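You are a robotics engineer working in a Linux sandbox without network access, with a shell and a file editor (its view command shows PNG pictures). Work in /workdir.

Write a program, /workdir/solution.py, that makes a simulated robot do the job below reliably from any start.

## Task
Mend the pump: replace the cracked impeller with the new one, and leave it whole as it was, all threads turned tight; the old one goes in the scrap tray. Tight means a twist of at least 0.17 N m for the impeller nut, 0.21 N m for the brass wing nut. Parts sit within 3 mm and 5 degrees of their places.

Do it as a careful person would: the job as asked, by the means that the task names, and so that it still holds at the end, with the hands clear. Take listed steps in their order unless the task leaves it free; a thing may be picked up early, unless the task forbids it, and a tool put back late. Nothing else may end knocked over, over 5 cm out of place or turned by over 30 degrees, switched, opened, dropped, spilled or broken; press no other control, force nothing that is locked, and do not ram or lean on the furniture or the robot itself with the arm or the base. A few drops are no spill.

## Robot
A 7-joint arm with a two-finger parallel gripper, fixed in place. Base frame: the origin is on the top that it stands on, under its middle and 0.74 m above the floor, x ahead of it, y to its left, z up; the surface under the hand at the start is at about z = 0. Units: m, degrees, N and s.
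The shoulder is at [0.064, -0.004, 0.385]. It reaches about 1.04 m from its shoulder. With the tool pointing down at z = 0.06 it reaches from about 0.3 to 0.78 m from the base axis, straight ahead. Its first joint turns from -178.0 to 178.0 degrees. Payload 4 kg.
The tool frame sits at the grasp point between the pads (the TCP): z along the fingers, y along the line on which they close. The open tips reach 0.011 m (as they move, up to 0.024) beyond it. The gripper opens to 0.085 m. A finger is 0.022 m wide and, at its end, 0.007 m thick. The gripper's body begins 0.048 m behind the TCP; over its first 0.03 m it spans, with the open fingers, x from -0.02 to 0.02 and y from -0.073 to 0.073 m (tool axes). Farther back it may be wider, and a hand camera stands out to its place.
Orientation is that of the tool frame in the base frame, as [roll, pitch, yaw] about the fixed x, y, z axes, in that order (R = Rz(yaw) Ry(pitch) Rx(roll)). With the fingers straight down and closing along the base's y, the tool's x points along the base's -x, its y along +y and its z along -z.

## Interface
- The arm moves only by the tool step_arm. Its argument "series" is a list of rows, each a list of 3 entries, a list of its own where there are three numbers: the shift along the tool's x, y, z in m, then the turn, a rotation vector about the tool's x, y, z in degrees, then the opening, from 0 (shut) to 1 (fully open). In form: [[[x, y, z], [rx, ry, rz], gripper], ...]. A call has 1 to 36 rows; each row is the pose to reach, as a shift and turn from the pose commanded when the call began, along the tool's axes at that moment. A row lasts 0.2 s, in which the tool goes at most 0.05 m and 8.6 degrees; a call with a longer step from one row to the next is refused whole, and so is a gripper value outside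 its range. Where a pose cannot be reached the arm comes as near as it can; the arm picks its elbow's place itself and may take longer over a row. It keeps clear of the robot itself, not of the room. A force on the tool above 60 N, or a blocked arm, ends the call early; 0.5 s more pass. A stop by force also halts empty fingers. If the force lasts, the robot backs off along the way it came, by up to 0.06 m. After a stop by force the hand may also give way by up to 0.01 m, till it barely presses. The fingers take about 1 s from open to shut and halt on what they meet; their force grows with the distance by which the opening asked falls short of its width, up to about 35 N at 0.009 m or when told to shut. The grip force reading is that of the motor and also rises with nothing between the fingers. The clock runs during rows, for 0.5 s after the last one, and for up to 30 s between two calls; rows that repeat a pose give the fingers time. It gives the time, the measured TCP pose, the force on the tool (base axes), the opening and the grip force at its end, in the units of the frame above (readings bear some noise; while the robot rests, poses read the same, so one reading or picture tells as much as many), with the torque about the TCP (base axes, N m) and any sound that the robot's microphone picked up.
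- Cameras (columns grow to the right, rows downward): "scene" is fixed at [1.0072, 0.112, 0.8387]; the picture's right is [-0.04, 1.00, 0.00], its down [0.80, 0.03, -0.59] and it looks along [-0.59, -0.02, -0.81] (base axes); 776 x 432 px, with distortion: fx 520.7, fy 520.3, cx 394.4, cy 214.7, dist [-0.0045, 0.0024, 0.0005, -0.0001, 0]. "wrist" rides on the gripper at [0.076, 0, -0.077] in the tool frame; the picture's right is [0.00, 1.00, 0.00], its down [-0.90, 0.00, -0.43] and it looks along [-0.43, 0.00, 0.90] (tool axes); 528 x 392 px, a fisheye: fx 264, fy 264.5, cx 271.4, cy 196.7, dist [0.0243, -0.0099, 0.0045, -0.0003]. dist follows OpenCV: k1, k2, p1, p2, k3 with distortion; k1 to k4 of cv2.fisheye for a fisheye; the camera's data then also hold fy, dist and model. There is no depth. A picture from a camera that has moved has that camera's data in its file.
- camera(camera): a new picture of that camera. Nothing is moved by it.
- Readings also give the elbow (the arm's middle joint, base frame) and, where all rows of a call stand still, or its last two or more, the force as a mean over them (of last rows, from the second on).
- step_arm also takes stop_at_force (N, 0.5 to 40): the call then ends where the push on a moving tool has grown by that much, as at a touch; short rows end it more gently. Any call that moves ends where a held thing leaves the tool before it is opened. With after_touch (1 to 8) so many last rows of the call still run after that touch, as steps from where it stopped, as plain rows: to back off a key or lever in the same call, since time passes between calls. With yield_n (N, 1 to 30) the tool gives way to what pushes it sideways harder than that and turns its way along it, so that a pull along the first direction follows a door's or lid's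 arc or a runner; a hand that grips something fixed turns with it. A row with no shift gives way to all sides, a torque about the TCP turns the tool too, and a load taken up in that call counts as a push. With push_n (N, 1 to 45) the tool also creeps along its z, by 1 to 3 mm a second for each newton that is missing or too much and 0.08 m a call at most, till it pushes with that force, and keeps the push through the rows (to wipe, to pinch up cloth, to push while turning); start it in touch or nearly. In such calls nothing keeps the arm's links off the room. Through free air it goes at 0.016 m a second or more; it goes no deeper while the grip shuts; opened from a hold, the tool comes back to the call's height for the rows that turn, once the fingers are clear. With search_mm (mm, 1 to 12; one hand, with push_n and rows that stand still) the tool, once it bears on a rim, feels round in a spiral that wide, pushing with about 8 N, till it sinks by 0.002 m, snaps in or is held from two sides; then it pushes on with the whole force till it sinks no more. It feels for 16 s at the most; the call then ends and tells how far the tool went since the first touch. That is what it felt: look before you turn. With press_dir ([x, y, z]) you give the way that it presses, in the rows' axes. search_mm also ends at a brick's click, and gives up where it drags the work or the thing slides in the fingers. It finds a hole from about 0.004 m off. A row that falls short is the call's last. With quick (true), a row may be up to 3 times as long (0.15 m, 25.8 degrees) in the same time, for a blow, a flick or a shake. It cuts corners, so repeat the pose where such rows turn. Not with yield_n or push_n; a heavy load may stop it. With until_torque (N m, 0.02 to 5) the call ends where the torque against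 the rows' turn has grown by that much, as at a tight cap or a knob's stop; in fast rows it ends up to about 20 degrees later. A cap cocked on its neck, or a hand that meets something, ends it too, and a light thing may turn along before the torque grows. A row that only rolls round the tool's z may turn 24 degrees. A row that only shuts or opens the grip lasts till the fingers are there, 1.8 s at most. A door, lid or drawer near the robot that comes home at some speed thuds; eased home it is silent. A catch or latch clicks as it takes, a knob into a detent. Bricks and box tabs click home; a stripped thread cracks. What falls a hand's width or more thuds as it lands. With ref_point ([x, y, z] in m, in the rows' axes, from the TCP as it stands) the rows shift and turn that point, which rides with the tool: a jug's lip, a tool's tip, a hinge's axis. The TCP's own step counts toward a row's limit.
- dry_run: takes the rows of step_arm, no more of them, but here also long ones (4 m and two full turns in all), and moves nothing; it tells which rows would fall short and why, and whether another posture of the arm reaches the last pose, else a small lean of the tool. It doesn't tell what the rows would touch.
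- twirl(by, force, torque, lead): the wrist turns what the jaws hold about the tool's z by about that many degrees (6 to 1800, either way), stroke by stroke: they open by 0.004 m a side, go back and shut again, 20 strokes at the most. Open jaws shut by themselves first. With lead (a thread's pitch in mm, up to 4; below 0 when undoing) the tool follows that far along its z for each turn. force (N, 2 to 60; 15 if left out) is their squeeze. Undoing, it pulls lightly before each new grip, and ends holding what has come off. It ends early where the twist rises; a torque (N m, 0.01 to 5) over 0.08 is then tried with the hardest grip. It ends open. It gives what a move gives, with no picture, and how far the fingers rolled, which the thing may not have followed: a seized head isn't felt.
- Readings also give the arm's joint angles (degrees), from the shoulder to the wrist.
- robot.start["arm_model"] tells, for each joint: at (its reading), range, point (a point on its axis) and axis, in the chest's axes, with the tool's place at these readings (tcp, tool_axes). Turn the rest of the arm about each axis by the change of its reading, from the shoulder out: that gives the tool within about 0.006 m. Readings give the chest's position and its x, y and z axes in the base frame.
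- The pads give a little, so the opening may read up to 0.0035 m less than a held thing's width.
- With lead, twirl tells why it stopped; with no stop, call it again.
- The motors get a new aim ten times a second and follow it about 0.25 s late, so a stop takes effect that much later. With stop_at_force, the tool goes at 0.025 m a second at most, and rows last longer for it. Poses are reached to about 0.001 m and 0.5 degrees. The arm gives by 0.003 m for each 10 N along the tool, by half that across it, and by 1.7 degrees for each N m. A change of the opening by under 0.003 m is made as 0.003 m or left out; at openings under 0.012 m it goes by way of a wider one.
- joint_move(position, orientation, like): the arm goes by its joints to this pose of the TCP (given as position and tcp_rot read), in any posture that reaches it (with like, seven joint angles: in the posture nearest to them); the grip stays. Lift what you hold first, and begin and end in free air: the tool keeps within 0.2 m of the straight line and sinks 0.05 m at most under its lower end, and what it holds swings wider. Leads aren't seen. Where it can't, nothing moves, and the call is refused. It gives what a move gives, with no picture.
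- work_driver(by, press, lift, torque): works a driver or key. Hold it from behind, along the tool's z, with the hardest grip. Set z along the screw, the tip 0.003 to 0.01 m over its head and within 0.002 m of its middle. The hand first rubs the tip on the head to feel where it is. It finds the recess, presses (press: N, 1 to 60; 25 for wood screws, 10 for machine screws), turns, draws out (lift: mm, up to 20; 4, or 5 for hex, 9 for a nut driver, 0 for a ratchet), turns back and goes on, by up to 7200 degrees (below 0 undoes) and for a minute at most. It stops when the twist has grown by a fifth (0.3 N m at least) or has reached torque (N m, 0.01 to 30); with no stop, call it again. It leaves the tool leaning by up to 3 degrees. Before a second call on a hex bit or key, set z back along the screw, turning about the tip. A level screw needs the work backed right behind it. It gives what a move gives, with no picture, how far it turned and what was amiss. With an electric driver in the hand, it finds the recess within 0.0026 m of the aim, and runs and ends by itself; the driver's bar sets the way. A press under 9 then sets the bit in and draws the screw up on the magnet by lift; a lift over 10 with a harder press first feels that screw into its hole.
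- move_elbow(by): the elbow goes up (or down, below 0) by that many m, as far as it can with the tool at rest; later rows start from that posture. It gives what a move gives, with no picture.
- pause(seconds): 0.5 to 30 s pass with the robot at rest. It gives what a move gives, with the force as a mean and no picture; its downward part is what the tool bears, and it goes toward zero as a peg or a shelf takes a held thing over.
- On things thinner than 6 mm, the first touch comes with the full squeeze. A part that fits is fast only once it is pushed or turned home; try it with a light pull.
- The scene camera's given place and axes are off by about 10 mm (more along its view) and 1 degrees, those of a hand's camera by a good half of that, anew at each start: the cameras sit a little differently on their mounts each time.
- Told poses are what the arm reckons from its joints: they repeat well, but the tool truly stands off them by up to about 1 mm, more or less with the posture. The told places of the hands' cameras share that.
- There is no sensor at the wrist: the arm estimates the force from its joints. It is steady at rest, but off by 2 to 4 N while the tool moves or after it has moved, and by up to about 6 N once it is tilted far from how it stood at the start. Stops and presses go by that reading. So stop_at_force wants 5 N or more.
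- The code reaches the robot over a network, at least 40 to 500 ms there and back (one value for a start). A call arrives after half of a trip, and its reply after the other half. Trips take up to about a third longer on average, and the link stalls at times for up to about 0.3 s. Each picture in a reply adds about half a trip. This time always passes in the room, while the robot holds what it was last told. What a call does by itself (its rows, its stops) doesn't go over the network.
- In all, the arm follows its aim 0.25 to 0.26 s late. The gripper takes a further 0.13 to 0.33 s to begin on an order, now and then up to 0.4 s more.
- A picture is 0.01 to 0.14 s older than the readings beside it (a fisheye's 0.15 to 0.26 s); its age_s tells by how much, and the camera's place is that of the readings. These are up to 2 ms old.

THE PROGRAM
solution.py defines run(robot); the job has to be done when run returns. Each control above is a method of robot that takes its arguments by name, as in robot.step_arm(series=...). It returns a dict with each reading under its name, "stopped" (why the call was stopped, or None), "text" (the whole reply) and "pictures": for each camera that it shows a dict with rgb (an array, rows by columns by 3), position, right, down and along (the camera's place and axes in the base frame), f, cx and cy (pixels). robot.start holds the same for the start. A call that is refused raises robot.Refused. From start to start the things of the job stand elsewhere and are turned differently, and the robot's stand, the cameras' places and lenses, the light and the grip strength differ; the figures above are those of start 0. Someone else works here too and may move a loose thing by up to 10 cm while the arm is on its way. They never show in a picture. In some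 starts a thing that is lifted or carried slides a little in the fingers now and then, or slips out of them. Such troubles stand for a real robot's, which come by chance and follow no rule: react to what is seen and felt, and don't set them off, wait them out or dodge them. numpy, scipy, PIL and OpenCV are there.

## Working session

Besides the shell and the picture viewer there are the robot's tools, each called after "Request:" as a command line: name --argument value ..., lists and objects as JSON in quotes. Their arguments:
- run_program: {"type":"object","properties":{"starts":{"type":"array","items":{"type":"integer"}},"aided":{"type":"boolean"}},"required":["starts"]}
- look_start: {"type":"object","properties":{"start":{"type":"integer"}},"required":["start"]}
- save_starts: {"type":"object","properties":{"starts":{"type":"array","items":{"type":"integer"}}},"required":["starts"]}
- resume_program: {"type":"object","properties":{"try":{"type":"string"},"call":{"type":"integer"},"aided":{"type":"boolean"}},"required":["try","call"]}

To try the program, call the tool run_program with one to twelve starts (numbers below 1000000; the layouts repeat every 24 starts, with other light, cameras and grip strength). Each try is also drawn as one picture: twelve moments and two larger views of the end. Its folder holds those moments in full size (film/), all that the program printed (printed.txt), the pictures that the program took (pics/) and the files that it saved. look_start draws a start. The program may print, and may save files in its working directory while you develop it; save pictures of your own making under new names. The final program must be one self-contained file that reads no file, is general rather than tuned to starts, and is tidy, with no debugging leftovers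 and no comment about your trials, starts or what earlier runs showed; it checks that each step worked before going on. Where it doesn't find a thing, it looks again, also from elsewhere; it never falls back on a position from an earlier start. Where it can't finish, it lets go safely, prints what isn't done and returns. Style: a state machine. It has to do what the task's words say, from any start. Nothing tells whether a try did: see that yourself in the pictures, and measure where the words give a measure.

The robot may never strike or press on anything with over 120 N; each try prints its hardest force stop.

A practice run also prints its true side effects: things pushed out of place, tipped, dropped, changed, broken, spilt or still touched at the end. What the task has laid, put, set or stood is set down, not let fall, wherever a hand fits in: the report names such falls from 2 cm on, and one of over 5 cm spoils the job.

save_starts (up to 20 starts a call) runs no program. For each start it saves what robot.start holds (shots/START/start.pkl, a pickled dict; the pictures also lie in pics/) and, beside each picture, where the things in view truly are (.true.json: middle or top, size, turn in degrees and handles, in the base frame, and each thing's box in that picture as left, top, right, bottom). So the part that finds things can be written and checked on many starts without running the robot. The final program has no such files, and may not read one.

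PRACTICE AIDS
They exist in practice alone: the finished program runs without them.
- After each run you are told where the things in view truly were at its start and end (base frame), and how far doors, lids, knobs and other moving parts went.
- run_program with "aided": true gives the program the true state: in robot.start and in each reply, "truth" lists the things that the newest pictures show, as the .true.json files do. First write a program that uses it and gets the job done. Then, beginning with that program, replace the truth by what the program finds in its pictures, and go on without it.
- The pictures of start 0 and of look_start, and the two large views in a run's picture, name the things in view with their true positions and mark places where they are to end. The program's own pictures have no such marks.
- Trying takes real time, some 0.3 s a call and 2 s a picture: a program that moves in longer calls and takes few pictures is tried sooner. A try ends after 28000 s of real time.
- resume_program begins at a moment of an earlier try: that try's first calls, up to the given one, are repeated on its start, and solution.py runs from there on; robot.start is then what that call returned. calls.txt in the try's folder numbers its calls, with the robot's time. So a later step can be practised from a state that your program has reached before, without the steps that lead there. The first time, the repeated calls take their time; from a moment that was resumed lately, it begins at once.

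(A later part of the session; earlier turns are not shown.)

View /workdir/v/t.png

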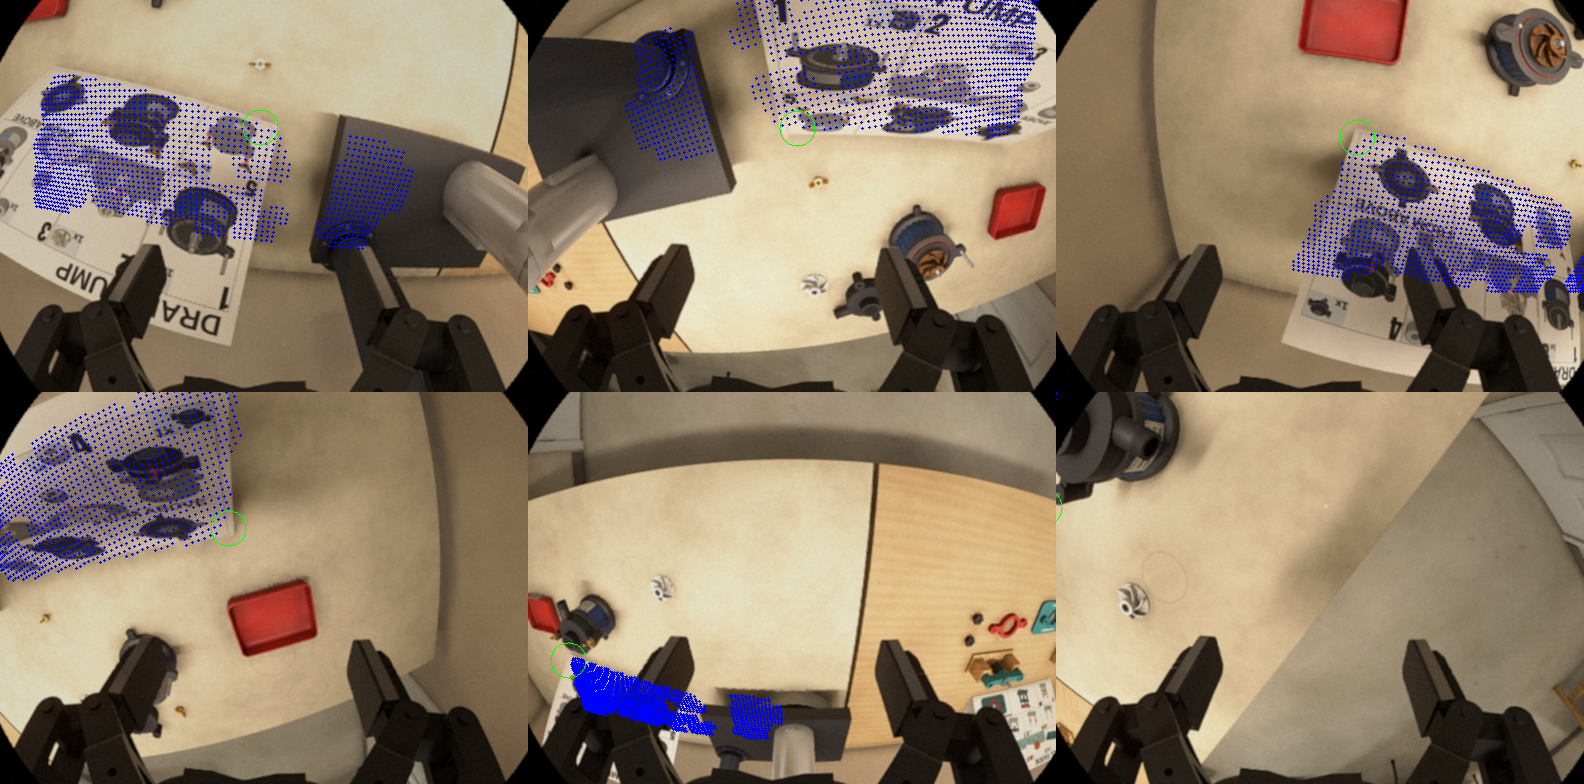

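```bash
cd /workdir/dev && wc -l *.py build.sh && cat build.sh && cat 10_head.py 15_shapes.py
```

```text
    53 10_head.py
   122 15_shapes.py
   243 20_hand.py
   293 30_sight.py
   233 35_room.py
   543 40_job.py
   128 aided.py
    65 base.py
    28 brief.py
    11 chroma.py
    26 dbg.py
    30 dims.py
    67 dimsfit.py
   142 drops.py
    11 e1.py
    20 e2.py
    21 e3.py
     4 ed.py
    89 hand.py
    13 moved.py
    32 off.py
    19 sheet.py
    31 stage.py
    17 t_bare.py
    15 t_cal.py
    26 t_fell.py
    17 t_find.py
    10 t_map.py
    43 t_mc.py
    37 t_plan.py
    16 t_pump.py
    19 t_re.py
    19 t_shove.py
     6 build.sh
  2449 total
#!/bin/bash
# build.sh dev [extra files] | final
cd /workdir/dev
if [ "$1" = final ]; then cat 10_head.py 15_shapes.py 20_hand.py 30_sight.py 35_room.py 40_job.py | grep -v '# DEV$' > ../solution.py
else shift; cat 10_head.py dbg.py 15_shapes.py 20_hand.py 30_sight.py 35_room.py 40_job.py "$@" > ../solution.py; fi
python3 -m py_compile ../solution.py && wc -l ../solution.py
"""Mends the drain pump: strips it, swaps the impeller, builds it up again and tightens it.

Lengths are in metres and angles in degrees, in the robot's base frame. A part's own frame has
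its origin in the middle of its foot; the pump's x runs along its studs.
"""
import copy
import itertools
from collections import namedtuple
from contextlib import contextmanager

import cv2
import numpy as np
from scipy import ndimage
from scipy.spatial import ConvexHull
from scipy.spatial.transform import Rotation

FULL_OPEN = 0.085
SHOULDER_Z = 0.385
WRIST_LENGTH = 0.31
ARM_NEAR, ARM_FAR = 0.25, 0.715     # span from shoulder to wrist that the arm is asked for
WRIST_TURN, WRIST_LIMIT = 135, 165  # how far the wrist turns from the middle of its range, as a rule and at most
OVER_PUMP_Z = 0.142                 # what is carried stays above this
TRAVEL_Z = 0.21                     # the empty hand clears the pump at this height
HIGH_Z = 0.32                       # and at this one all that stands on the bench
GIVE_PER_NM = 1.7                   # degrees by which the arm gives to a twist
UP = np.array([0, 0, 1.0])


class Trouble(Exception):
    """A step did not go as it should."""


def wrap(angle, period=360.0):
    return (angle + period / 2) % period - period / 2


def unit(heading):
    return np.array([np.cos(np.radians(heading)), np.sin(np.radians(heading))])


def bearing_of(vector):
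    return np.degrees(np.arctan2(vector[1], vector[0]))


def at(xy, z):
    return np.array([xy[0], xy[1], z], float)


def apart(one, other):
    """The distance between places, as seen from above."""
    return np.linalg.norm(one[..., :2] - other[..., :2], axis=-1)


# ---------------------------------------------------------------- the things

Pose = namedtuple("Pose", "rot place")
Piece = namedtuple("Piece", "solids colour side_up", defaults=[None])
Kind = namedtuple("Kind", "name shape pieces radius height period rests handling", defaults=[None])
# The plain grip of a standing part: the TCP's height over its foot, the gap that the fingers read, their opening on
# the way in, and the headings (turn + n * period) that suit. Below the tilt `topples` the part falls on its foot.
Handling = namedtuple("Handling", "height gap opening turn period topples holds thread")
Hold = namedtuple("Hold", "middle directions width")
# `play` is the turn that a nut surely runs freely; it is tightened to `twist`, and is tight from `least` on.
Thread = namedtuple("Thread", "pitch start opening play least twist")


def spin(axes, angles):
    return Rotation.from_euler(axes, angles, degrees=True).as_matrix()


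def upright(xy, z, yaw):
    return Pose(spin("z", yaw), at(xy, z))


def put(points, pose):
    return np.asarray(points) @ pose.rot.T + pose.place


def yaw_of(pose):
    return bearing_of(pose.rot[:, 0])


def tilt_of(pose):
    return np.degrees(np.arccos(np.clip(pose.rot[2, 2], -1, 1)))


def drum(radius, low, high, x=0.0, y=0.0, sides=40):
    """The corners of an upright round bar; this and the other shapes are given in millimetres."""
    ring = unit(np.arange(sides) * 360 / sides).T * radius + [x, y]
    return np.vstack([np.column_stack([ring, np.full(sides, z)]) for z in (low, high)]) / 1000


def pipe(radius, start, end, x, z):
    return drum(radius, start, end, x, z, 20)[:, [0, 2, 1]]


def plate(corners, thickness):
    return np.array([[x, y, z] for x, z in corners for y in (-thickness / 2, thickness / 2)]) / 1000


def face(radius, z, colour, side_up):
    return Piece([drum(radius, z, z)[:40]], colour, side_up)


def hold(middle, directions, width):
    return Hold(np.array(middle) / 1000, np.array(directions, float), width / 1000)


def box(x, y, width, depth, height):
    return plate([(x + dx * width / 2, z) for dx in (-1, 1) for z in (0, height)], depth) + [0, y / 1000, 0]


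WING_PLATE = np.array([(5, 1), (12, 5), (15.7, 11.5), (15.4, 17.8), (12.2, 19.8), (8.4, 17.5)])
WING_SHAPE = [drum(7.8, 0, 10, sides=20), plate(WING_PLATE, 3.4), plate(WING_PLATE * [-1, 1], 3.4)]
MOTOR_SHAPE = [drum(56, 0, 20), drum(48, 0, 75), drum(51, 68.5, 78), pipe(7, 40, 71.5, 0, 10),
               np.vstack([drum(11, 68.5, 78, x, sides=20) for x in (-62, 62)])]
HOUSING_SHAPE = [drum(47, 0, 29), drum(22, 0, 52), pipe(12.3, -20, -81.5, 16, 14.5),
                 drum(10.6, 0, 32, -62, sides=20), drum(10.6, 0, 32, 62, sides=20),
                 plate([(-60, 0), (60, 0), (60, 25.5), (-60, 25.5)], 14.4)]
IMPELLER_SHAPE = [drum(28, 0, 3), drum(11, 0, 25, sides=20), np.vstack([drum(24, 0, 7), drum(11, 0, 17)])]
NUT_SHAPE = [drum(12, 3, 15), drum(7.5, 0, 15, sides=20)]
TRAY_SHAPE = [np.vstack([drum(10, 0, 32, x, y, 12) for x in (-59, 59) for y in (-43, 43)])]
TRAY_RIM = [box(x, 0, 6, 110, 32) for x in (-67, 67)] + [box(0, y, 140, 6, 32) for y in (-52, 52)]
PINS = [drum(3, 78, 121, x, sides=12) for x in (-62, 62)] + [drum(7.5, 78, 124, sides=12)]
STUDS = np.array([[-0.062, 0, 0.110], [0.062, 0, 0.110]])
FLANGE_Z, LID_Z, TRAY_FLOOR = 0.078, 0.107, 0.004
CLOSED_SHAPE = MOTOR_SHAPE + [solid + FLANGE_Z * UP for solid in HOUSING_SHAPE]

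ROUND_Z = [at(unit(angle), 0) for angle in np.arange(0, 180, 7.5)]
ROUND_Y = np.array(ROUND_Z)[:, [0, 2, 1]]
WING_HANDLING = Handling(0.0345, 0.0036, 0.042, 0, 180, 35,
                         [hold((0, 0, 14.5), [(1, 0, 0)], 31), hold((0, 0, 16), [(0, 1, 0)], 3.6),
                          hold((0, 0, 3), [(0, 1, 0)], 15.6), hold((0, 0, 9.5), [(0, 0, 1)], 19)],
                         Thread(0.001, 0.116, 0.042, 2040, 0.21, 0.33))
NUT_HANDLING = Handling(0.0275, 0.0236, 0.05, 0, 15, 31,
                        [hold((0, 0, 9), ROUND_Z, 24), hold((0, 0, 7.5), [(0, 0, 1)], 15)],
                        Thread(0.00125, 0.116, 0.034, 2250, 0.17, 0.24))
HOUSING_HANDLING = Handling(0.057, 0.0422, 0.072, 0, 15, 50,
                            [hold((0, 0, 44), ROUND_Z, 44), hold((16, -68, 14.5), ROUND_Y, 24.6)], None)
IMPELLER_HANDLING = Handling(0.040, 0.0218, 0.05, 30, 60, 61,
                             [hold((0, 0, 22), ROUND_Z, 23), hold((0, 0, 1.5), ROUND_Z, 56)], None)

# The ways in which a thing can lie: turned about its own z, then tipped about x.
STANDING = [(0, 0)]
IMPELLER_BORES = [face(6.5, 25, "hole", 1), face(6.0, 0, "hole", -1)]
MOTOR = Kind("motor", MOTOR_SHAPE, [Piece(MOTOR_SHAPE, "dark")], 0.056, 0.078, 360, STANDING)
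CLOSED = Kind("closed pump", CLOSED_SHAPE, [Piece(CLOSED_SHAPE, "dark")], 0.056, 0.13, 360, STANDING)
PUMP = CLOSED._replace(pieces=CLOSED.pieces + [Piece([s + stud for s in WING_SHAPE for stud in STUDS], "brass")])
TRAY = Kind("scrap tray", TRAY_RIM, [Piece(TRAY_SHAPE, "red")], 0.06, 0.032, 180, STANDING)
WING = Kind("wing nut", WING_SHAPE, [Piece(WING_SHAPE, "brass")], 0.01, 0.02, 180,
            STANDING + [(22, 90), (-22, 90), (0, 122), (0, 180)], WING_HANDLING)
HOUSING = Kind("housing", HOUSING_SHAPE, [Piece(HOUSING_SHAPE, "dark")], 0.047, 0.052, 360,
               STANDING + [(0, 180)], HOUSING_HANDLING)
NUT = Kind("impeller nut", NUT_SHAPE, [face(12, 15, "grey", 1), face(12, 3, "grey", -1), Piece(NUT_SHAPE, "grey", 0),
                                       face(4.2, 15, "hole", 1), face(4.6, 0, "hole", -1)],
           0.012, 0.015, 15, STANDING + [(0, 90), (0, 180)], NUT_HANDLING)
NEW = Kind("new impeller", IMPELLER_SHAPE, [Piece(IMPELLER_SHAPE, "grey")] + IMPELLER_BORES, 0.028, 0.025, 60,
           STANDING + [(0, 141), (0, 180)], IMPELLER_HANDLING)
OLD = NEW._replace(name="cracked impeller", pieces=[Piece(IMPELLER_SHAPE, "brass")] + IMPELLER_BORES)


class Thing:
    """A thing of the job: its seat in the pump's frame, whether it is on it, and where it was last known to be."""

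    def __init__(self, kind, seat=None, fitted=False):
        self.kind, self.seat, self.fitted = kind, seat, fitted
        self.pose = None

    def solids(self):
        return [] if self.pose is None else [put(solid, self.pose) for solid in self.kind.shape]

    def middle(self):
        return put(self.kind.height / 2 * UP, self.pose)
```

```bash
cd /workdir/dev && cat 20_hand.py
```

```text
# ---------------------------------------------------------------- the arm

Aim = namedtuple("Aim", "place heading pitch rot opening")


def tool_axes(heading, pitch):
    return spin("z", heading) @ np.diag([1.0, -1.0, -1.0]) @ spin("y", pitch)


class Hand:
    """Moves the tool by place, heading (the direction of its x) and pitch (fingers from down toward the heading)."""

    def __init__(self, robot):
        self.robot = robot
        start = robot.start
        self.shoulder = np.array(start["chest position"][:2]) + start["arm_model"]["point"][0][:2]
        self.note(start)
        self.opening, self.pitch = min(self.gap, FULL_OPEN), 0.0
        self.balked = []
        self.resync()

    def note(self, reply):
        self.pos = np.array(reply["position"], float)
        self.rot = Rotation.from_euler("xyz", reply["tcp_rot"], degrees=True).as_matrix()
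        self.gap = reply["finger_gap"]
        self.twist = reply["wrist_torque"][2]
        self.joints = reply["joint angles"]
        trace(self, reply)  # DEV
        return reply

    def resync(self, near=None):
        """Takes the measured pose as the commanded one."""
        near = self.bearing(self.pos) + self.joints[6] if near is None else near
        self.aim, self.aim_rot = self.pos.copy(), self.rot.copy()
        self.heading = near + wrap(bearing_of(self.rot[:, 1]) + 90 - near)

    def bearing(self, place):
        """The heading at which the wrist is in the middle of its range."""
        return bearing_of(place[:2] - self.shoulder)

    def reach(self, place):
        return apart(place, self.shoulder)

    def handy(self, place, heading, period=360.0, about=0.0):
        """The equal of this heading that lies nearest the middle of the wrist's range."""
        middle = self.bearing(place) + about
        return middle + wrap(heading - middle, period)

    def lean(self, wrist):
        """Degrees by which the fingers must swing outward (below 0: inward) to bring this wrist within reach."""
        r = self.reach(wrist)
        far = np.sqrt(np.maximum(ARM_FAR ** 2 - (wrist[..., 2] - SHOULDER_Z) ** 2, 0.1))
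        return np.degrees(np.arcsin(np.clip((r - np.clip(r, ARM_NEAR, far)) / WRIST_LENGTH, -0.7, 0.7)))

    def at_ease(self, rots, places):
        """Which of these tool poses the arm takes without leaning, its elbow well up, and has not failed at."""
        wrists = places - WRIST_LENGTH * rots[..., 2]
        nearest = np.interp(rots[..., 2, 2], [-1, -0.5], [ARM_NEAR, 0.38])
        fine = (self.lean(wrists) == 0) & (self.reach(wrists) > nearest)
        for rot, place in self.balked:
            fine &= (apart(places, place) > 0.02) | (np.linalg.norm(rots - rot, axis=(-1, -2)) > 0.5)
        return fine

    @contextmanager
    def attempt(self, place, heading, pitch):
        """A pose at which the work runs into trouble is not planned again."""
        self.balked.append(Pose(tool_axes(heading, pitch), place))
        yield
        self.balked.pop()

    def attitude(self, place, heading, pitch=0.0):
        rot = tool_axes(heading, pitch)
        wrist = place - WRIST_LENGTH * rot[:, 2]
        return Rotation.from_rotvec(at(unit(self.bearing(wrist) - 90), 0) * self.lean(wrist), True).as_matrix() @ rot

    def path(self, start, place, heading, pitch, step, turn):
        """Poses along the straight line from a pose on, no farther apart than asked."""
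        first, last = np.append(start.place, start[1:3]), np.append(place, [heading, pitch])
        slip = Rotation.from_matrix(self.attitude(*start[:3]).T @ start.rot).as_rotvec()
        count = int(max(1, np.ceil(np.linalg.norm(place - start.place) / step),
                        np.ceil(abs(heading - start.heading) / turn - 1e-6)))
        while True:
            poses = []
            for share in np.arange(1, count + 1) / count:
                *xyz, h, p = first + share * (last - first)
                rot = self.attitude(np.array(xyz), h, p) @ Rotation.from_rotvec((1 - share) * slip).as_matrix()
                poses.append(Aim(np.array(xyz), h, p, rot, start.opening))
            widest = max(Rotation.from_matrix(a.rot.T @ b.rot).magnitude() for a, b in zip([start] + poses, poses))
            if np.degrees(widest) < max(turn, 7.5) + 1 or count > 300:
                return poses
            count += 1 + count // 4

    def commanded(self):
        return Aim(self.aim, self.heading, self.pitch, self.aim_rot, self.opening)

    def rows(self, poses):
        return [[(self.aim_rot.T @ (pose.place - self.aim)).tolist(),
                 Rotation.from_matrix(self.aim_rot.T @ pose.rot).as_rotvec(degrees=True).tolist(),
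                 pose.opening / FULL_OPEN] for pose in poses]

    def follow(self, poses, **guard):
        """Runs through these poses, one a row; False if a guard ended it early."""
        for k in range(0, len(poses), 36):
            part = poses[k:k + 36]
            reply = self.note(self.robot.step_arm(series=self.rows(part), **guard))
            if reply["stopped"] or "out of reach" in reply["text"]:
                self.ended_early(reply, part, guard)
                return False
            self.aim, self.heading, self.pitch, self.aim_rot, self.opening = part[-1]
        return True

    def move(self, place=None, heading=None, pitch=None, step=0.04, turn=7.5, rest=0, free=True, **guard):
        """Goes there in a straight line and stays for `rest` rows; False if a guard ended it early.

        `free` says that nothing holds the tool, so that its measured pose may correct the reckoned one.
        """
        place = self.aim if place is None else np.array(place, float)
        poses = self.path(self.commanded(), place, self.heading if heading is None else heading,
                          self.pitch if pitch is None else pitch, step, turn)
        if not self.follow(poses + poses[-1:] * rest, **guard):
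            return False
        if free:
            self.settle()
        return True

    def settle(self):
        self.aim = self.aim + 0.3 * (self.pos - self.aim)
        drift = Rotation.from_matrix(self.aim_rot.T @ self.rot).as_rotvec()
        self.aim_rot = self.aim_rot @ Rotation.from_rotvec(0.3 * drift).as_matrix()

    def strokes(self, turns, pitch, opening, turn=22.6):
        """Turns a nut by these angles (anticlockwise from above), going back by half a turn between them.

        The fingers begin round the nut and end shut on it. A None among the angles only goes back.
        """
        poses = [self.commanded()]
        for k, angle in enumerate(turns):
            if k:
                back = -180 * np.sign(turns[-1])
                poses.append(poses[-1]._replace(opening=opening))
                poses += self.path(poses[-1], poses[-1].place, poses[-1].heading + back, 0, 1, 22.6)
            if angle:
                poses.append(poses[-1]._replace(opening=0.0))
                lead = np.array([0, 0, pitch * angle / 360])
                poses += self.path(poses[-1], poses[-1].place + lead, poses[-1].heading + angle, 0, 1, turn)
                poses.append(poses[-1])
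        self.follow(poses[1:])

    def ended_early(self, reply, poses, guard):
        """Works out the commanded pose after a stop; a stop that no guard asked for is trouble."""
        place, heading = poses[-1][:2]
        start, first, poses = self.aim, self.heading, [self.commanded()] + poses
        row = np.argmin([np.linalg.norm(pose.rot - self.rot) + 10 * np.linalg.norm(pose.place - self.pos)
                         for pose in poses])
        self.pitch = poses[row].pitch
        self.resync(poses[row].heading)
        if "out of reach" in reply["text"]:
            back = poses[max(row - 3, 0)]
            self.note(self.robot.step_arm(series=self.rows(self.path(self.commanded(), *back[:3], 0.03, 7.5)[:36])))
            self.pitch = back.pitch
            self.resync(back.heading)
            raise Trouble("the arm does not reach there")
        if not (guard and "asked" in reply["stopped"]):
            raise Trouble("the arm " + reply["stopped"].split(";")[0])
        if abs(heading - first) > 1:
            share = (self.heading - first) / (heading - first)
        else:
            share = (self.pos - start) @ (place - start) / max((place - start) @ (place - start), 1e-10)
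        share = np.clip(share, 0, 1)
        self.aim, self.heading = start + share * (place - start), first + share * (heading - first)
        self.aim_rot = self.attitude(self.aim, self.heading, self.pitch)

    def roll(self, degrees, rise=0.0, turn=20.0, **guard):
        """Turns about the vertical, anticlockwise from above, in touch with the work."""
        return self.move(self.aim + [0, 0, rise], self.heading + degrees, turn=turn, free=False, **guard)

    def grip(self, opening):
        self.opening = opening
        self.note(self.robot.step_arm(series=[[[0, 0, 0], [0, 0, 0], opening / FULL_OPEN]]))
        return self.gap

    def rise(self, z, step=0.02):
        if self.aim[2] < z - 0.001:
            self.move(at(self.aim, z), step=step)

    def travel(self, place, heading, z=TRAVEL_Z, step=0.04):
        """Up to this height at least, across with the fingers pointing down, and down to it."""
        self.rise(z)
        if self.pitch:
            self.move(pitch=0.0)
        if self.aim[2] > z + 0.02:
            self.move(at(place, self.aim[2]), heading, step=step)
        self.move(at(place, z), heading, step=step, rest=2)

    def line_up(self, place):
        """Comes to rest at a place in free air, taking out what the arm fell short by."""
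        self.move(place, step=0.02, rest=1)
        if np.linalg.norm((place - self.pos)[:2]) > 0.0004:
            self.move(self.aim + 0.7 * at(place - self.pos, 0), rest=1, free=False)

    def feel_down(self, z, force=5.0, step=0.0025):
        """Lowers the tool to z or till it rests on something; True if it does."""
        for _ in range(6):
            before = self.pos[2]
            if self.move(at(self.aim, z), step=step, free=False, stop_at_force=force):
                return False
            if before - self.pos[2] < 0.0008:
                break
        return True

    def comes_free(self):
        """Pulls lightly on the gripped nut: does it lift? If not, the tool goes back."""
        aim, before = self.aim, self.pos[2]
        self.move(aim + [0, 0, 0.005], step=0.001, free=False, stop_at_force=6.0)
        if self.pos[2] - before > 0.003:
            return True
        self.move(aim, free=False)
        return False

    def weigh_twist(self, opening):
        """Lets go of a nut: the twist that was on it, by the fall of the torque or the arm's spring, whichever is less."""
        twist, rot = self.twist, self.rot
        self.grip(opening)
        sprung = Rotation.from_matrix(rot @ self.rot.T).as_rotvec(degrees=True)[2]
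        log('    twist', twist - self.twist, sprung / GIVE_PER_NM, self.pos[2])  # DEV
        return min(twist - self.twist, sprung / GIVE_PER_NM)

    def tidy_posture(self, place, heading):
        """Goes by the joints to a pose, with the elbow up and the wrist unwound."""
        bearing = self.bearing(place)
        rot = self.attitude(place, heading)
        self.note(self.robot.joint_move(
            position=place.tolist(), orientation=Rotation.from_matrix(rot).as_euler("xyz", degrees=True).tolist(),
            like=[float(bearing), 25.0, 0.0, 100.0, 0.0, 55.0, float(heading - bearing)]))
        self.pitch = 0.0
        self.resync(heading)

    def awkward(self):
        """Has the elbow swung far out, or the wrist flipped over?"""
        off_middle = self.joints[6] - (self.heading - self.bearing(self.pos))
        return abs(self.joints[2]) > 55 or abs(self.joints[4]) > 70 or abs(off_middle) > 60
```

```bash
cd /workdir/dev && cat 30_sight.py
```

```text
# ---------------------------------------------------------------- sight

ON_BENCH = np.array([0.01, 0.01, 0, 0, 0, 0.2])         # how far a fit may shift and turn a pose
ANYHOW = np.array([0.01, 0.01, 0.01, 0.2, 0.2, 0.2])
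MOUNT_SLACK = np.array([0.005, 0.005, 0.008, 0.01, 0.01, 0.01])

Sighting = namedtuple("Sighting", "pose quality")


def ramp(x, low, high):
    return np.clip((x - low) / (high - low), 0, 1).astype(np.float32)


def sample(image, pixels):
    flat = pixels.reshape(-1, 2)
    return ndimage.map_coordinates(image, [flat[:, 1], flat[:, 0]], order=1, mode="nearest").reshape(pixels.shape[:-1])


def local_median(logs):
    return cv2.medianBlur(np.clip(120 * (logs - 4), 0, 255).astype(np.uint8), 61) / np.float32(120) + 4


class View:
    """A picture of the hand camera, taken with the fingers wide open, and what its colours say.

    `shade` tells for each colour how surely a pixel has it; `relief` falls at the edge of such a thing.
    `mount` is the camera's shift and turn from where it is told to sit, shared by all views.
    """

    def __init__(self, picture, mount):
        self.picture, self.mount = picture, mount
        self.place = np.array(picture["position"], float)
        self.axes = Rotation.from_matrix(np.column_stack([picture[k] for k in ("right", "down", "along")])).as_matrix()
        self.focal = np.array([picture["f"], picture["fy"]])
        self.centre = np.array([picture["cx"], picture["cy"]])
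        rows, cols = np.indices(picture["rgb"].shape[:2])
        across, down = np.abs(cols - self.centre[0]) / self.focal[0], (rows - self.centre[1]) / self.focal[1]
        fingers = down > np.interp(across, [0, 0.2, 0.31, 0.47, 0.54, 0.72, 1], [0.5, 0.47, 0.11, 0.11, 0.28, 0.3, 0.55])
        self.clear = ndimage.binary_erosion(~fingers & (np.hypot(across, down) < 1.05), iterations=2).astype(np.float32)
        self.logs = np.log(cv2.GaussianBlur(picture["rgb"].astype(np.float32), (0, 0), 0.8) + 6)
        middle = (self.clear > 0) & (np.hypot(across, down) < 0.6)
        self.top = self.logs[..., 1].max()
        self.restore_highlights(middle)
        self.read_colours(middle)

    def restore_highlights(self, middle):
        """Where the green or the red is burnt out, it is made up from the next colour, as the bench round it has it."""
        for k in (1, 0):
            this, following = self.logs[..., k], self.logs[..., k + 1]
            restored = np.minimum(following, local_median(following)) + np.median((this - following)[middle])
            self.logs[..., k] = np.where(this > this.max() - 0.05, np.maximum(this, restored), this)

    def read_colours(self, middle):
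        """Sorts the pixels by how they differ from the bench; ratios of colours hardly change in shadow."""
        red, green, blue = np.moveaxis(self.logs, 2, 0)
        cool, rosy = blue - (red + green) / 2, red - green
        bench = middle & (green > np.median(green[middle]) - 0.3)
        bench &= np.abs(cool - np.percentile(cool[bench], 25)) < 0.06
        cool, rosy, light = (x - np.median(x[bench]) for x in (cool, rosy, green))
        nearby = (cv2.medianBlur(np.clip(128 + 500 * cool, 88, 143).astype(np.uint8), 111) - 128.0) / 500
        tray = ramp(rosy + 0.8 * cool, 0.25, 0.45)
        glint = ramp(green - local_median(green), 0.1, 0.2) * (green > self.top - 0.1) * ramp(cool, 0.08, 0.02)
        self.shade = {
            "dark": ramp(light, -0.3, -0.7) * ramp(cool - nearby, -0.02, 0.06),
            "grey": ramp(cool - nearby, 0.025, 0.07) * ramp(light, -1.5, -1.1),
            "brass": np.maximum(ramp(cool, -0.2, -0.4), glint) * (1 - tray),
            "red": tray,
            "bench": ramp(np.abs(cool + 0.045), 0.11, 0.08) * ramp(light, -1.4, -1.1) * (1 - tray)}
        self.relief = {"dark": np.exp(green) / -60, "hole": light / -0.8, "grey": np.clip(cool, -0.15, 0.2) / 0.09,
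                       "brass": np.maximum(np.clip(cool, -0.7, 0.05) / -0.45, glint - 0.1) * (1 - tray), "red": tray}

    def without(self, solids, cells=()):
        """This view, blind where these solids and these cells of the bench are."""
        view, mask = copy.copy(self), self.outline(solids)[2]
        for pixel in self.project(np.reshape(cells, (-1, 3))):
            cv2.circle(mask, tuple(pixel.astype(int).tolist()), 7, 1, -1)
        view.clear = self.clear * (1 - cv2.dilate(mask, np.ones((3, 3), np.uint8)))
        return view

    def compared(self, earlier):
        """This view, with all that has grown lighter or cooler since one from the same place counted as grey."""
        view, change = copy.copy(self), self.logs - earlier.logs
        red, green, blue = np.moveaxis(change - np.median(change[self.clear > 0], axis=0), 2, 0)
        cooler = cv2.GaussianBlur(blue - (red + green) / 2, (0, 0), 1.2) * (earlier.shade["bench"] > 0.5)
        changed = np.maximum(ramp(green, 0.1, 0.35), ramp(cooler, 0.025, 0.07))
        view.shade, view.relief = {**self.shade, "grey": changed}, {**self.relief, "grey": changed}
        return view

    def project(self, points, mount=None):
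        mount = self.mount if mount is None else mount
        local = ((points - self.place) @ self.axes - mount[:3]) @ Rotation.from_rotvec(mount[3:]).as_matrix()
        off_axis = np.maximum(np.hypot(local[..., 0], local[..., 1]), 1e-9)
        angle = np.minimum(np.arctan2(off_axis, local[..., 2]), 1.5)
        bent = angle * np.polyval([*self.picture["dist"][::-1], 1], angle ** 2)
        return self.centre + self.focal * local[..., :2] * (bent / off_axis)[..., None]

    def outline(self, solids, spacing=2.0):
        """Points of these convex solids that lie on their joint silhouette, its normals, and its area as a mask."""
        mask = np.zeros(self.clear.shape, np.uint8)
        points, normals = [np.zeros((0, 3))], [np.zeros((0, 2))]
        for solid in solids:
            pixels = self.project(solid)
            hull = cv2.convexHull(pixels.astype(np.float32), returnPoints=False)[:, 0]
            cv2.fillConvexPoly(mask, np.round(pixels[hull] * 16).astype(np.int32), 1, shift=4)
            loop = np.append(hull, hull[0])
            sides = np.diff(pixels[loop], axis=0)
            run = np.append(0, np.cumsum(np.linalg.norm(sides, axis=1) + 1e-6))
            steps = np.interp(np.arange(spacing / 2, run[-1], spacing), run, np.arange(len(loop)))
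            side, share = steps.astype(int), (steps % 1)[:, None]
            points.append(solid[loop[side]] * (1 - share) + solid[loop[side + 1]] * share)
            normals.append(sides[side][:, ::-1] * [1, -1] / np.diff(run)[side, None])
        points, normals = np.vstack(points), np.vstack(normals)
        outside = self.project(points) + 2.2 * normals
        keep = (sample(mask, outside) == 0) & (sample(self.clear, outside) > 0.9)
        return points[keep], normals[keep], mask

    def edges(self, points, normals, colour, reach):
        """The picture's edge of that colour nearest to each point of an outline, and how clear it is."""
        pixels = self.project(points)
        offsets = np.arange(-reach - 2, reach + 2.1, 0.5)
        profile = sample(self.relief[colour], pixels[:, None] + offsets[:, None] * normals[:, None])
        fall = np.clip(profile[:, :-4] - profile[:, 4:], 0, None)
        offsets = offsets[2:-2]
        best = offsets[np.argmax(fall * np.exp(-(offsets / reach) ** 2), axis=1)]
        weight = fall ** 2 * (np.abs(offsets - best[:, None]) < 1.6) + 1e-9
        found = pixels + (weight @ offsets / weight.sum(axis=1))[:, None] * normals
        return found, ramp(np.sqrt(weight.max(axis=1)), 0.12, 0.35)

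    def matches(self, kind, pose, reach):
        """For each piece that shows: outline points in the thing's frame, normals, the edges found, their weight."""
        for piece in showing(kind, pose.rot):
            points, normals, _ = self.outline([put(solid, pose) for solid in piece.solids])
            if len(points):
                found, weight = self.edges(points, normals, piece.colour, reach)
                if piece.colour == "dark":
                    weight = weight * (1 - sample(self.shade["brass"], found + 2 * normals))
                yield (points - pose.place) @ pose.rot, normals, found, weight


def showing(kind, rot):
    """The pieces of a thing that can be seen from above when it lies so."""
    side = np.sign(rot[2, 2]) * (abs(rot[2, 2]) > 0.6)
    return [piece for piece in kind.pieces if piece.side_up in (None, side)]


def core(piece):
    """Points just inside the corners of a piece."""
    corners = [solid[::max(1, len(solid) // 14)] for solid in piece.solids]
    return np.vstack([0.8 * points + 0.2 * points.mean(axis=0) for points in corners])


def filling(views, colour, points):
    """The share of these points (along the last axis but one) that show the colour."""
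    shown, seen = 0.0, 0.1 * points.shape[-2]
    for view in views:
        pixels = view.project(points)
        clear = sample(view.clear, pixels)
        shown = shown + (clear * sample(view.shade[colour], pixels)).sum(axis=-1)
        seen = seen + clear.sum(axis=-1)
    return shown / seen * (1 + 0.1 / len(views))


def nudged(pose, change):
    return Pose(Rotation.from_rotvec(change[3:]).as_matrix() @ pose.rot, pose.place + change[:3])


def fit(views, kind, pose, slack=ON_BENCH, reaches=(5, 3, 2, 2), calibrate=False):
    """Draws a thing's outline onto the edges in the views; `calibrate` corrects the camera's mount as well."""
    if kind.period < 90 and abs(pose.rot[2, 2]) > 0.99:
        slack = slack * [1, 1, 1, 1, 1, 0]
    free, mount = np.flatnonzero(np.concatenate([slack, MOUNT_SLACK * calibrate])), views[0].mount
    state = np.concatenate([np.zeros(6), mount / MOUNT_SLACK])

    def misses(state, matches):
        now = nudged(pose, state[:6] * slack)
        return np.concatenate([((view.project(put(points, now), state[6:] * MOUNT_SLACK) - found) * normals).sum(1)
                               for view, points, normals, found, _ in matches])

    for reach in reaches:
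        matches = [(view, *match) for view in views
                   for match in view.matches(kind, nudged(pose, state[:6] * slack), reach)]
        if not matches:
            return Sighting(pose, 0.0)
        clearness = np.concatenate([match[4] for match in matches])
        miss = misses(state, matches)
        slope = np.column_stack([(misses(state + 0.01 * np.eye(12)[k], matches) - miss) / 0.01 for k in free])
        step = np.zeros(len(free))
        for _ in range(4):
            weighted = slope.T * clearness / (1 + ((miss + slope @ step) * 3 / reach) ** 2)
            step = -np.linalg.solve(weighted @ slope + np.eye(len(free)), weighted @ miss + state[free])
        state[free] += step
        mount[:] = state[6:] * MOUNT_SLACK
    support = np.sum(clearness * ramp(np.abs(misses(state, matches)), 1.6, 0.6)) / (len(clearness) + 5)
    pose = nudged(pose, state[:6] * slack)
    body = showing(kind, pose.rot)[0]
    return Sighting(pose, support * filling(views, body.colour, put(core(body), pose)))


def hex_yaw(views, pose):
    """The yaw of a standing impeller, from the six dark corners of its bore."""
    angles = np.arange(0, 360, 2.0)
    wave = 0j
    for view, radius in itertools.product(views, (0.0062, 0.0066, 0.007)):
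        ring = pose.place + np.column_stack([radius * unit(angles).T, np.full(len(angles), NEW.height)])
        wave += sample(view.relief["hole"], view.project(ring)) @ np.exp(6j * np.radians(angles))
    return np.angle(wave, deg=True) / 6 - 30


def grid(centre, radius, cell):
    steps = np.arange(-radius, radius + cell / 2, cell)
    return np.stack(np.meshgrid(steps + centre[0], steps + centre[1], indexing="ij"), axis=-1)


def at_height(places, z):
    return np.concatenate([places, np.full(places.shape[:-1] + (1,), z)], axis=-1)


def patches(views, kind, centre, radius, heights):
    """Points round the centre that have the thing's colour over its size and no farther, the likeliest first."""
    places = grid(centre, radius + 2 * kind.radius, kind.radius / 4)
    points = np.stack([at_height(places, z) for z in heights])
    colour = filling(views, kind.pieces[0].colour, points[..., None, :])
    response = ndimage.gaussian_filter(colour, (0, 2.4, 2.4)) - ndimage.gaussian_filter(colour, (0, 6.5, 6.5))
    peak = (response == ndimage.maximum_filter(response, (5, 7, 7))) & (response > 0.1)
    peak &= np.linalg.norm(places - centre[:2], axis=-1) < radius
    return points[peak][np.argsort(-response[peak])]


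def resting_poses(views, kind, place, floor):
    """For each way of lying, the poses about this place that the colours bear out best."""
    shifts = at_height(grid(place, 0.4 * kind.radius, 0.1 * kind.radius).reshape(-1, 2), 0)
    for turn, tip in kind.rests:
        rest = spin("zx", [turn, tip])
        period = kind.period if tip % 180 == 0 else 360
        yaws = np.arange(0, period if period > 90 else 1, 10)
        rots = spin("z", yaws) @ rest
        offsets = -rots[:, :, 2] * [1, 1, 0] * kind.height / 2 + [0, 0, floor - (np.vstack(kind.shape) @ rest[2]).min()]
        body = showing(kind, rest)[0]
        points = np.einsum("yij,pj->ypi", rots, core(body)) + offsets[:, None]
        score = filling(views, body.colour, points[:, None] + shifts[:, None])
        order = np.argsort(-score.max(axis=1))
        others = [k for k in order if abs(wrap(yaws[k] - yaws[order[0]], period)) > 0.2 * period]
        for k in [order[0]] + others[:1]:
            yield Pose(rots[k], np.average(shifts, axis=0, weights=np.exp(40 * score[k])) + offsets[k])


def any_poses(views, kind, place, floor):
    """Poses of any tilt about this place and above the floor, bred to fill the thing's colour."""
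    rng = np.random.default_rng(0)
    body, middle = Piece(kind.shape, kind.pieces[0].colour), np.array([0, 0, kind.height / 2])
    points, families, brood = core(body) - middle, 40, 40
    rots, places = Rotation.random(families, random_state=1).as_matrix(), np.tile(place, (families, 1))
    for spread in 0.6 * 0.7 ** np.arange(7):
        turns = Rotation.from_rotvec(rng.normal(0, spread, (families * brood, 3))).as_matrix()
        new_rots = turns.reshape(families, brood, 3, 3) @ rots[:, None]
        new_places = places[:, None] + rng.normal(0, 0.5 * spread * kind.radius, (families, brood, 3))
        new_rots[:, 0], new_places[:, 0] = rots, places
        clouds = np.einsum("fbij,pj->fbpi", new_rots, points) + new_places[:, :, None]
        score = filling(views, body.colour, clouds) - 20 * np.clip(floor - clouds[..., 2].min(axis=-1), 0, None)
        best = np.arange(families), score.argmax(axis=1)
        rots, places, score = new_rots[best], new_places[best], score[best]
    return [Pose(rots[k], places[k] - rots[k] @ middle) for k in np.argsort(-score)[:8]]


def best_of(sightings):
    return max(sightings, key=lambda sighting: sighting.quality, default=Sighting(None, 0.0))


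def turned(kind, pose, angle):
    """The pose, turned about the vertical through the thing's middle."""
    middle, rot = put([0, 0, kind.height / 2], pose), spin("z", angle)
    return Pose(rot @ pose.rot, middle + rot @ (pose.place - middle))


def find(views, kind, centre, radius, floor=0.0, where=lambda place: True):
    """The best sighting of a thing that rests on a level floor within this circle, where it may be."""
    places = [place for place in patches(views, kind, centre, radius, [floor + kind.height / 2]) if where(place)]
    best = best_of(fit(views, kind, pose) for place in places[:6] for pose in resting_poses(views, kind, place, floor))
    if best.pose is None:
        return best
    period = kind.period if abs(best.pose.rot[2, 2]) > 0.99 else 360
    return best_of([best] + [fit(views, kind, turned(kind, best.pose, angle), reaches=(8, 5, 3, 2, 2))
                             for angle in range(0, period * (period > 90), 20)])


def find_askew(views, kind, centre, radius, low, high):
    """The best sighting of a thing that lies anyhow within this circle and between these heights."""
    heights = np.arange(low + kind.height / 2, high, kind.height / 3)
    return best_of(fit(views, kind, pose, ANYHOW, (8, 5, 3, 2, 2))
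                   for place in patches(views, kind, centre, radius, heights)[:2]
                   for pose in any_poses(views, kind, place, low))
```

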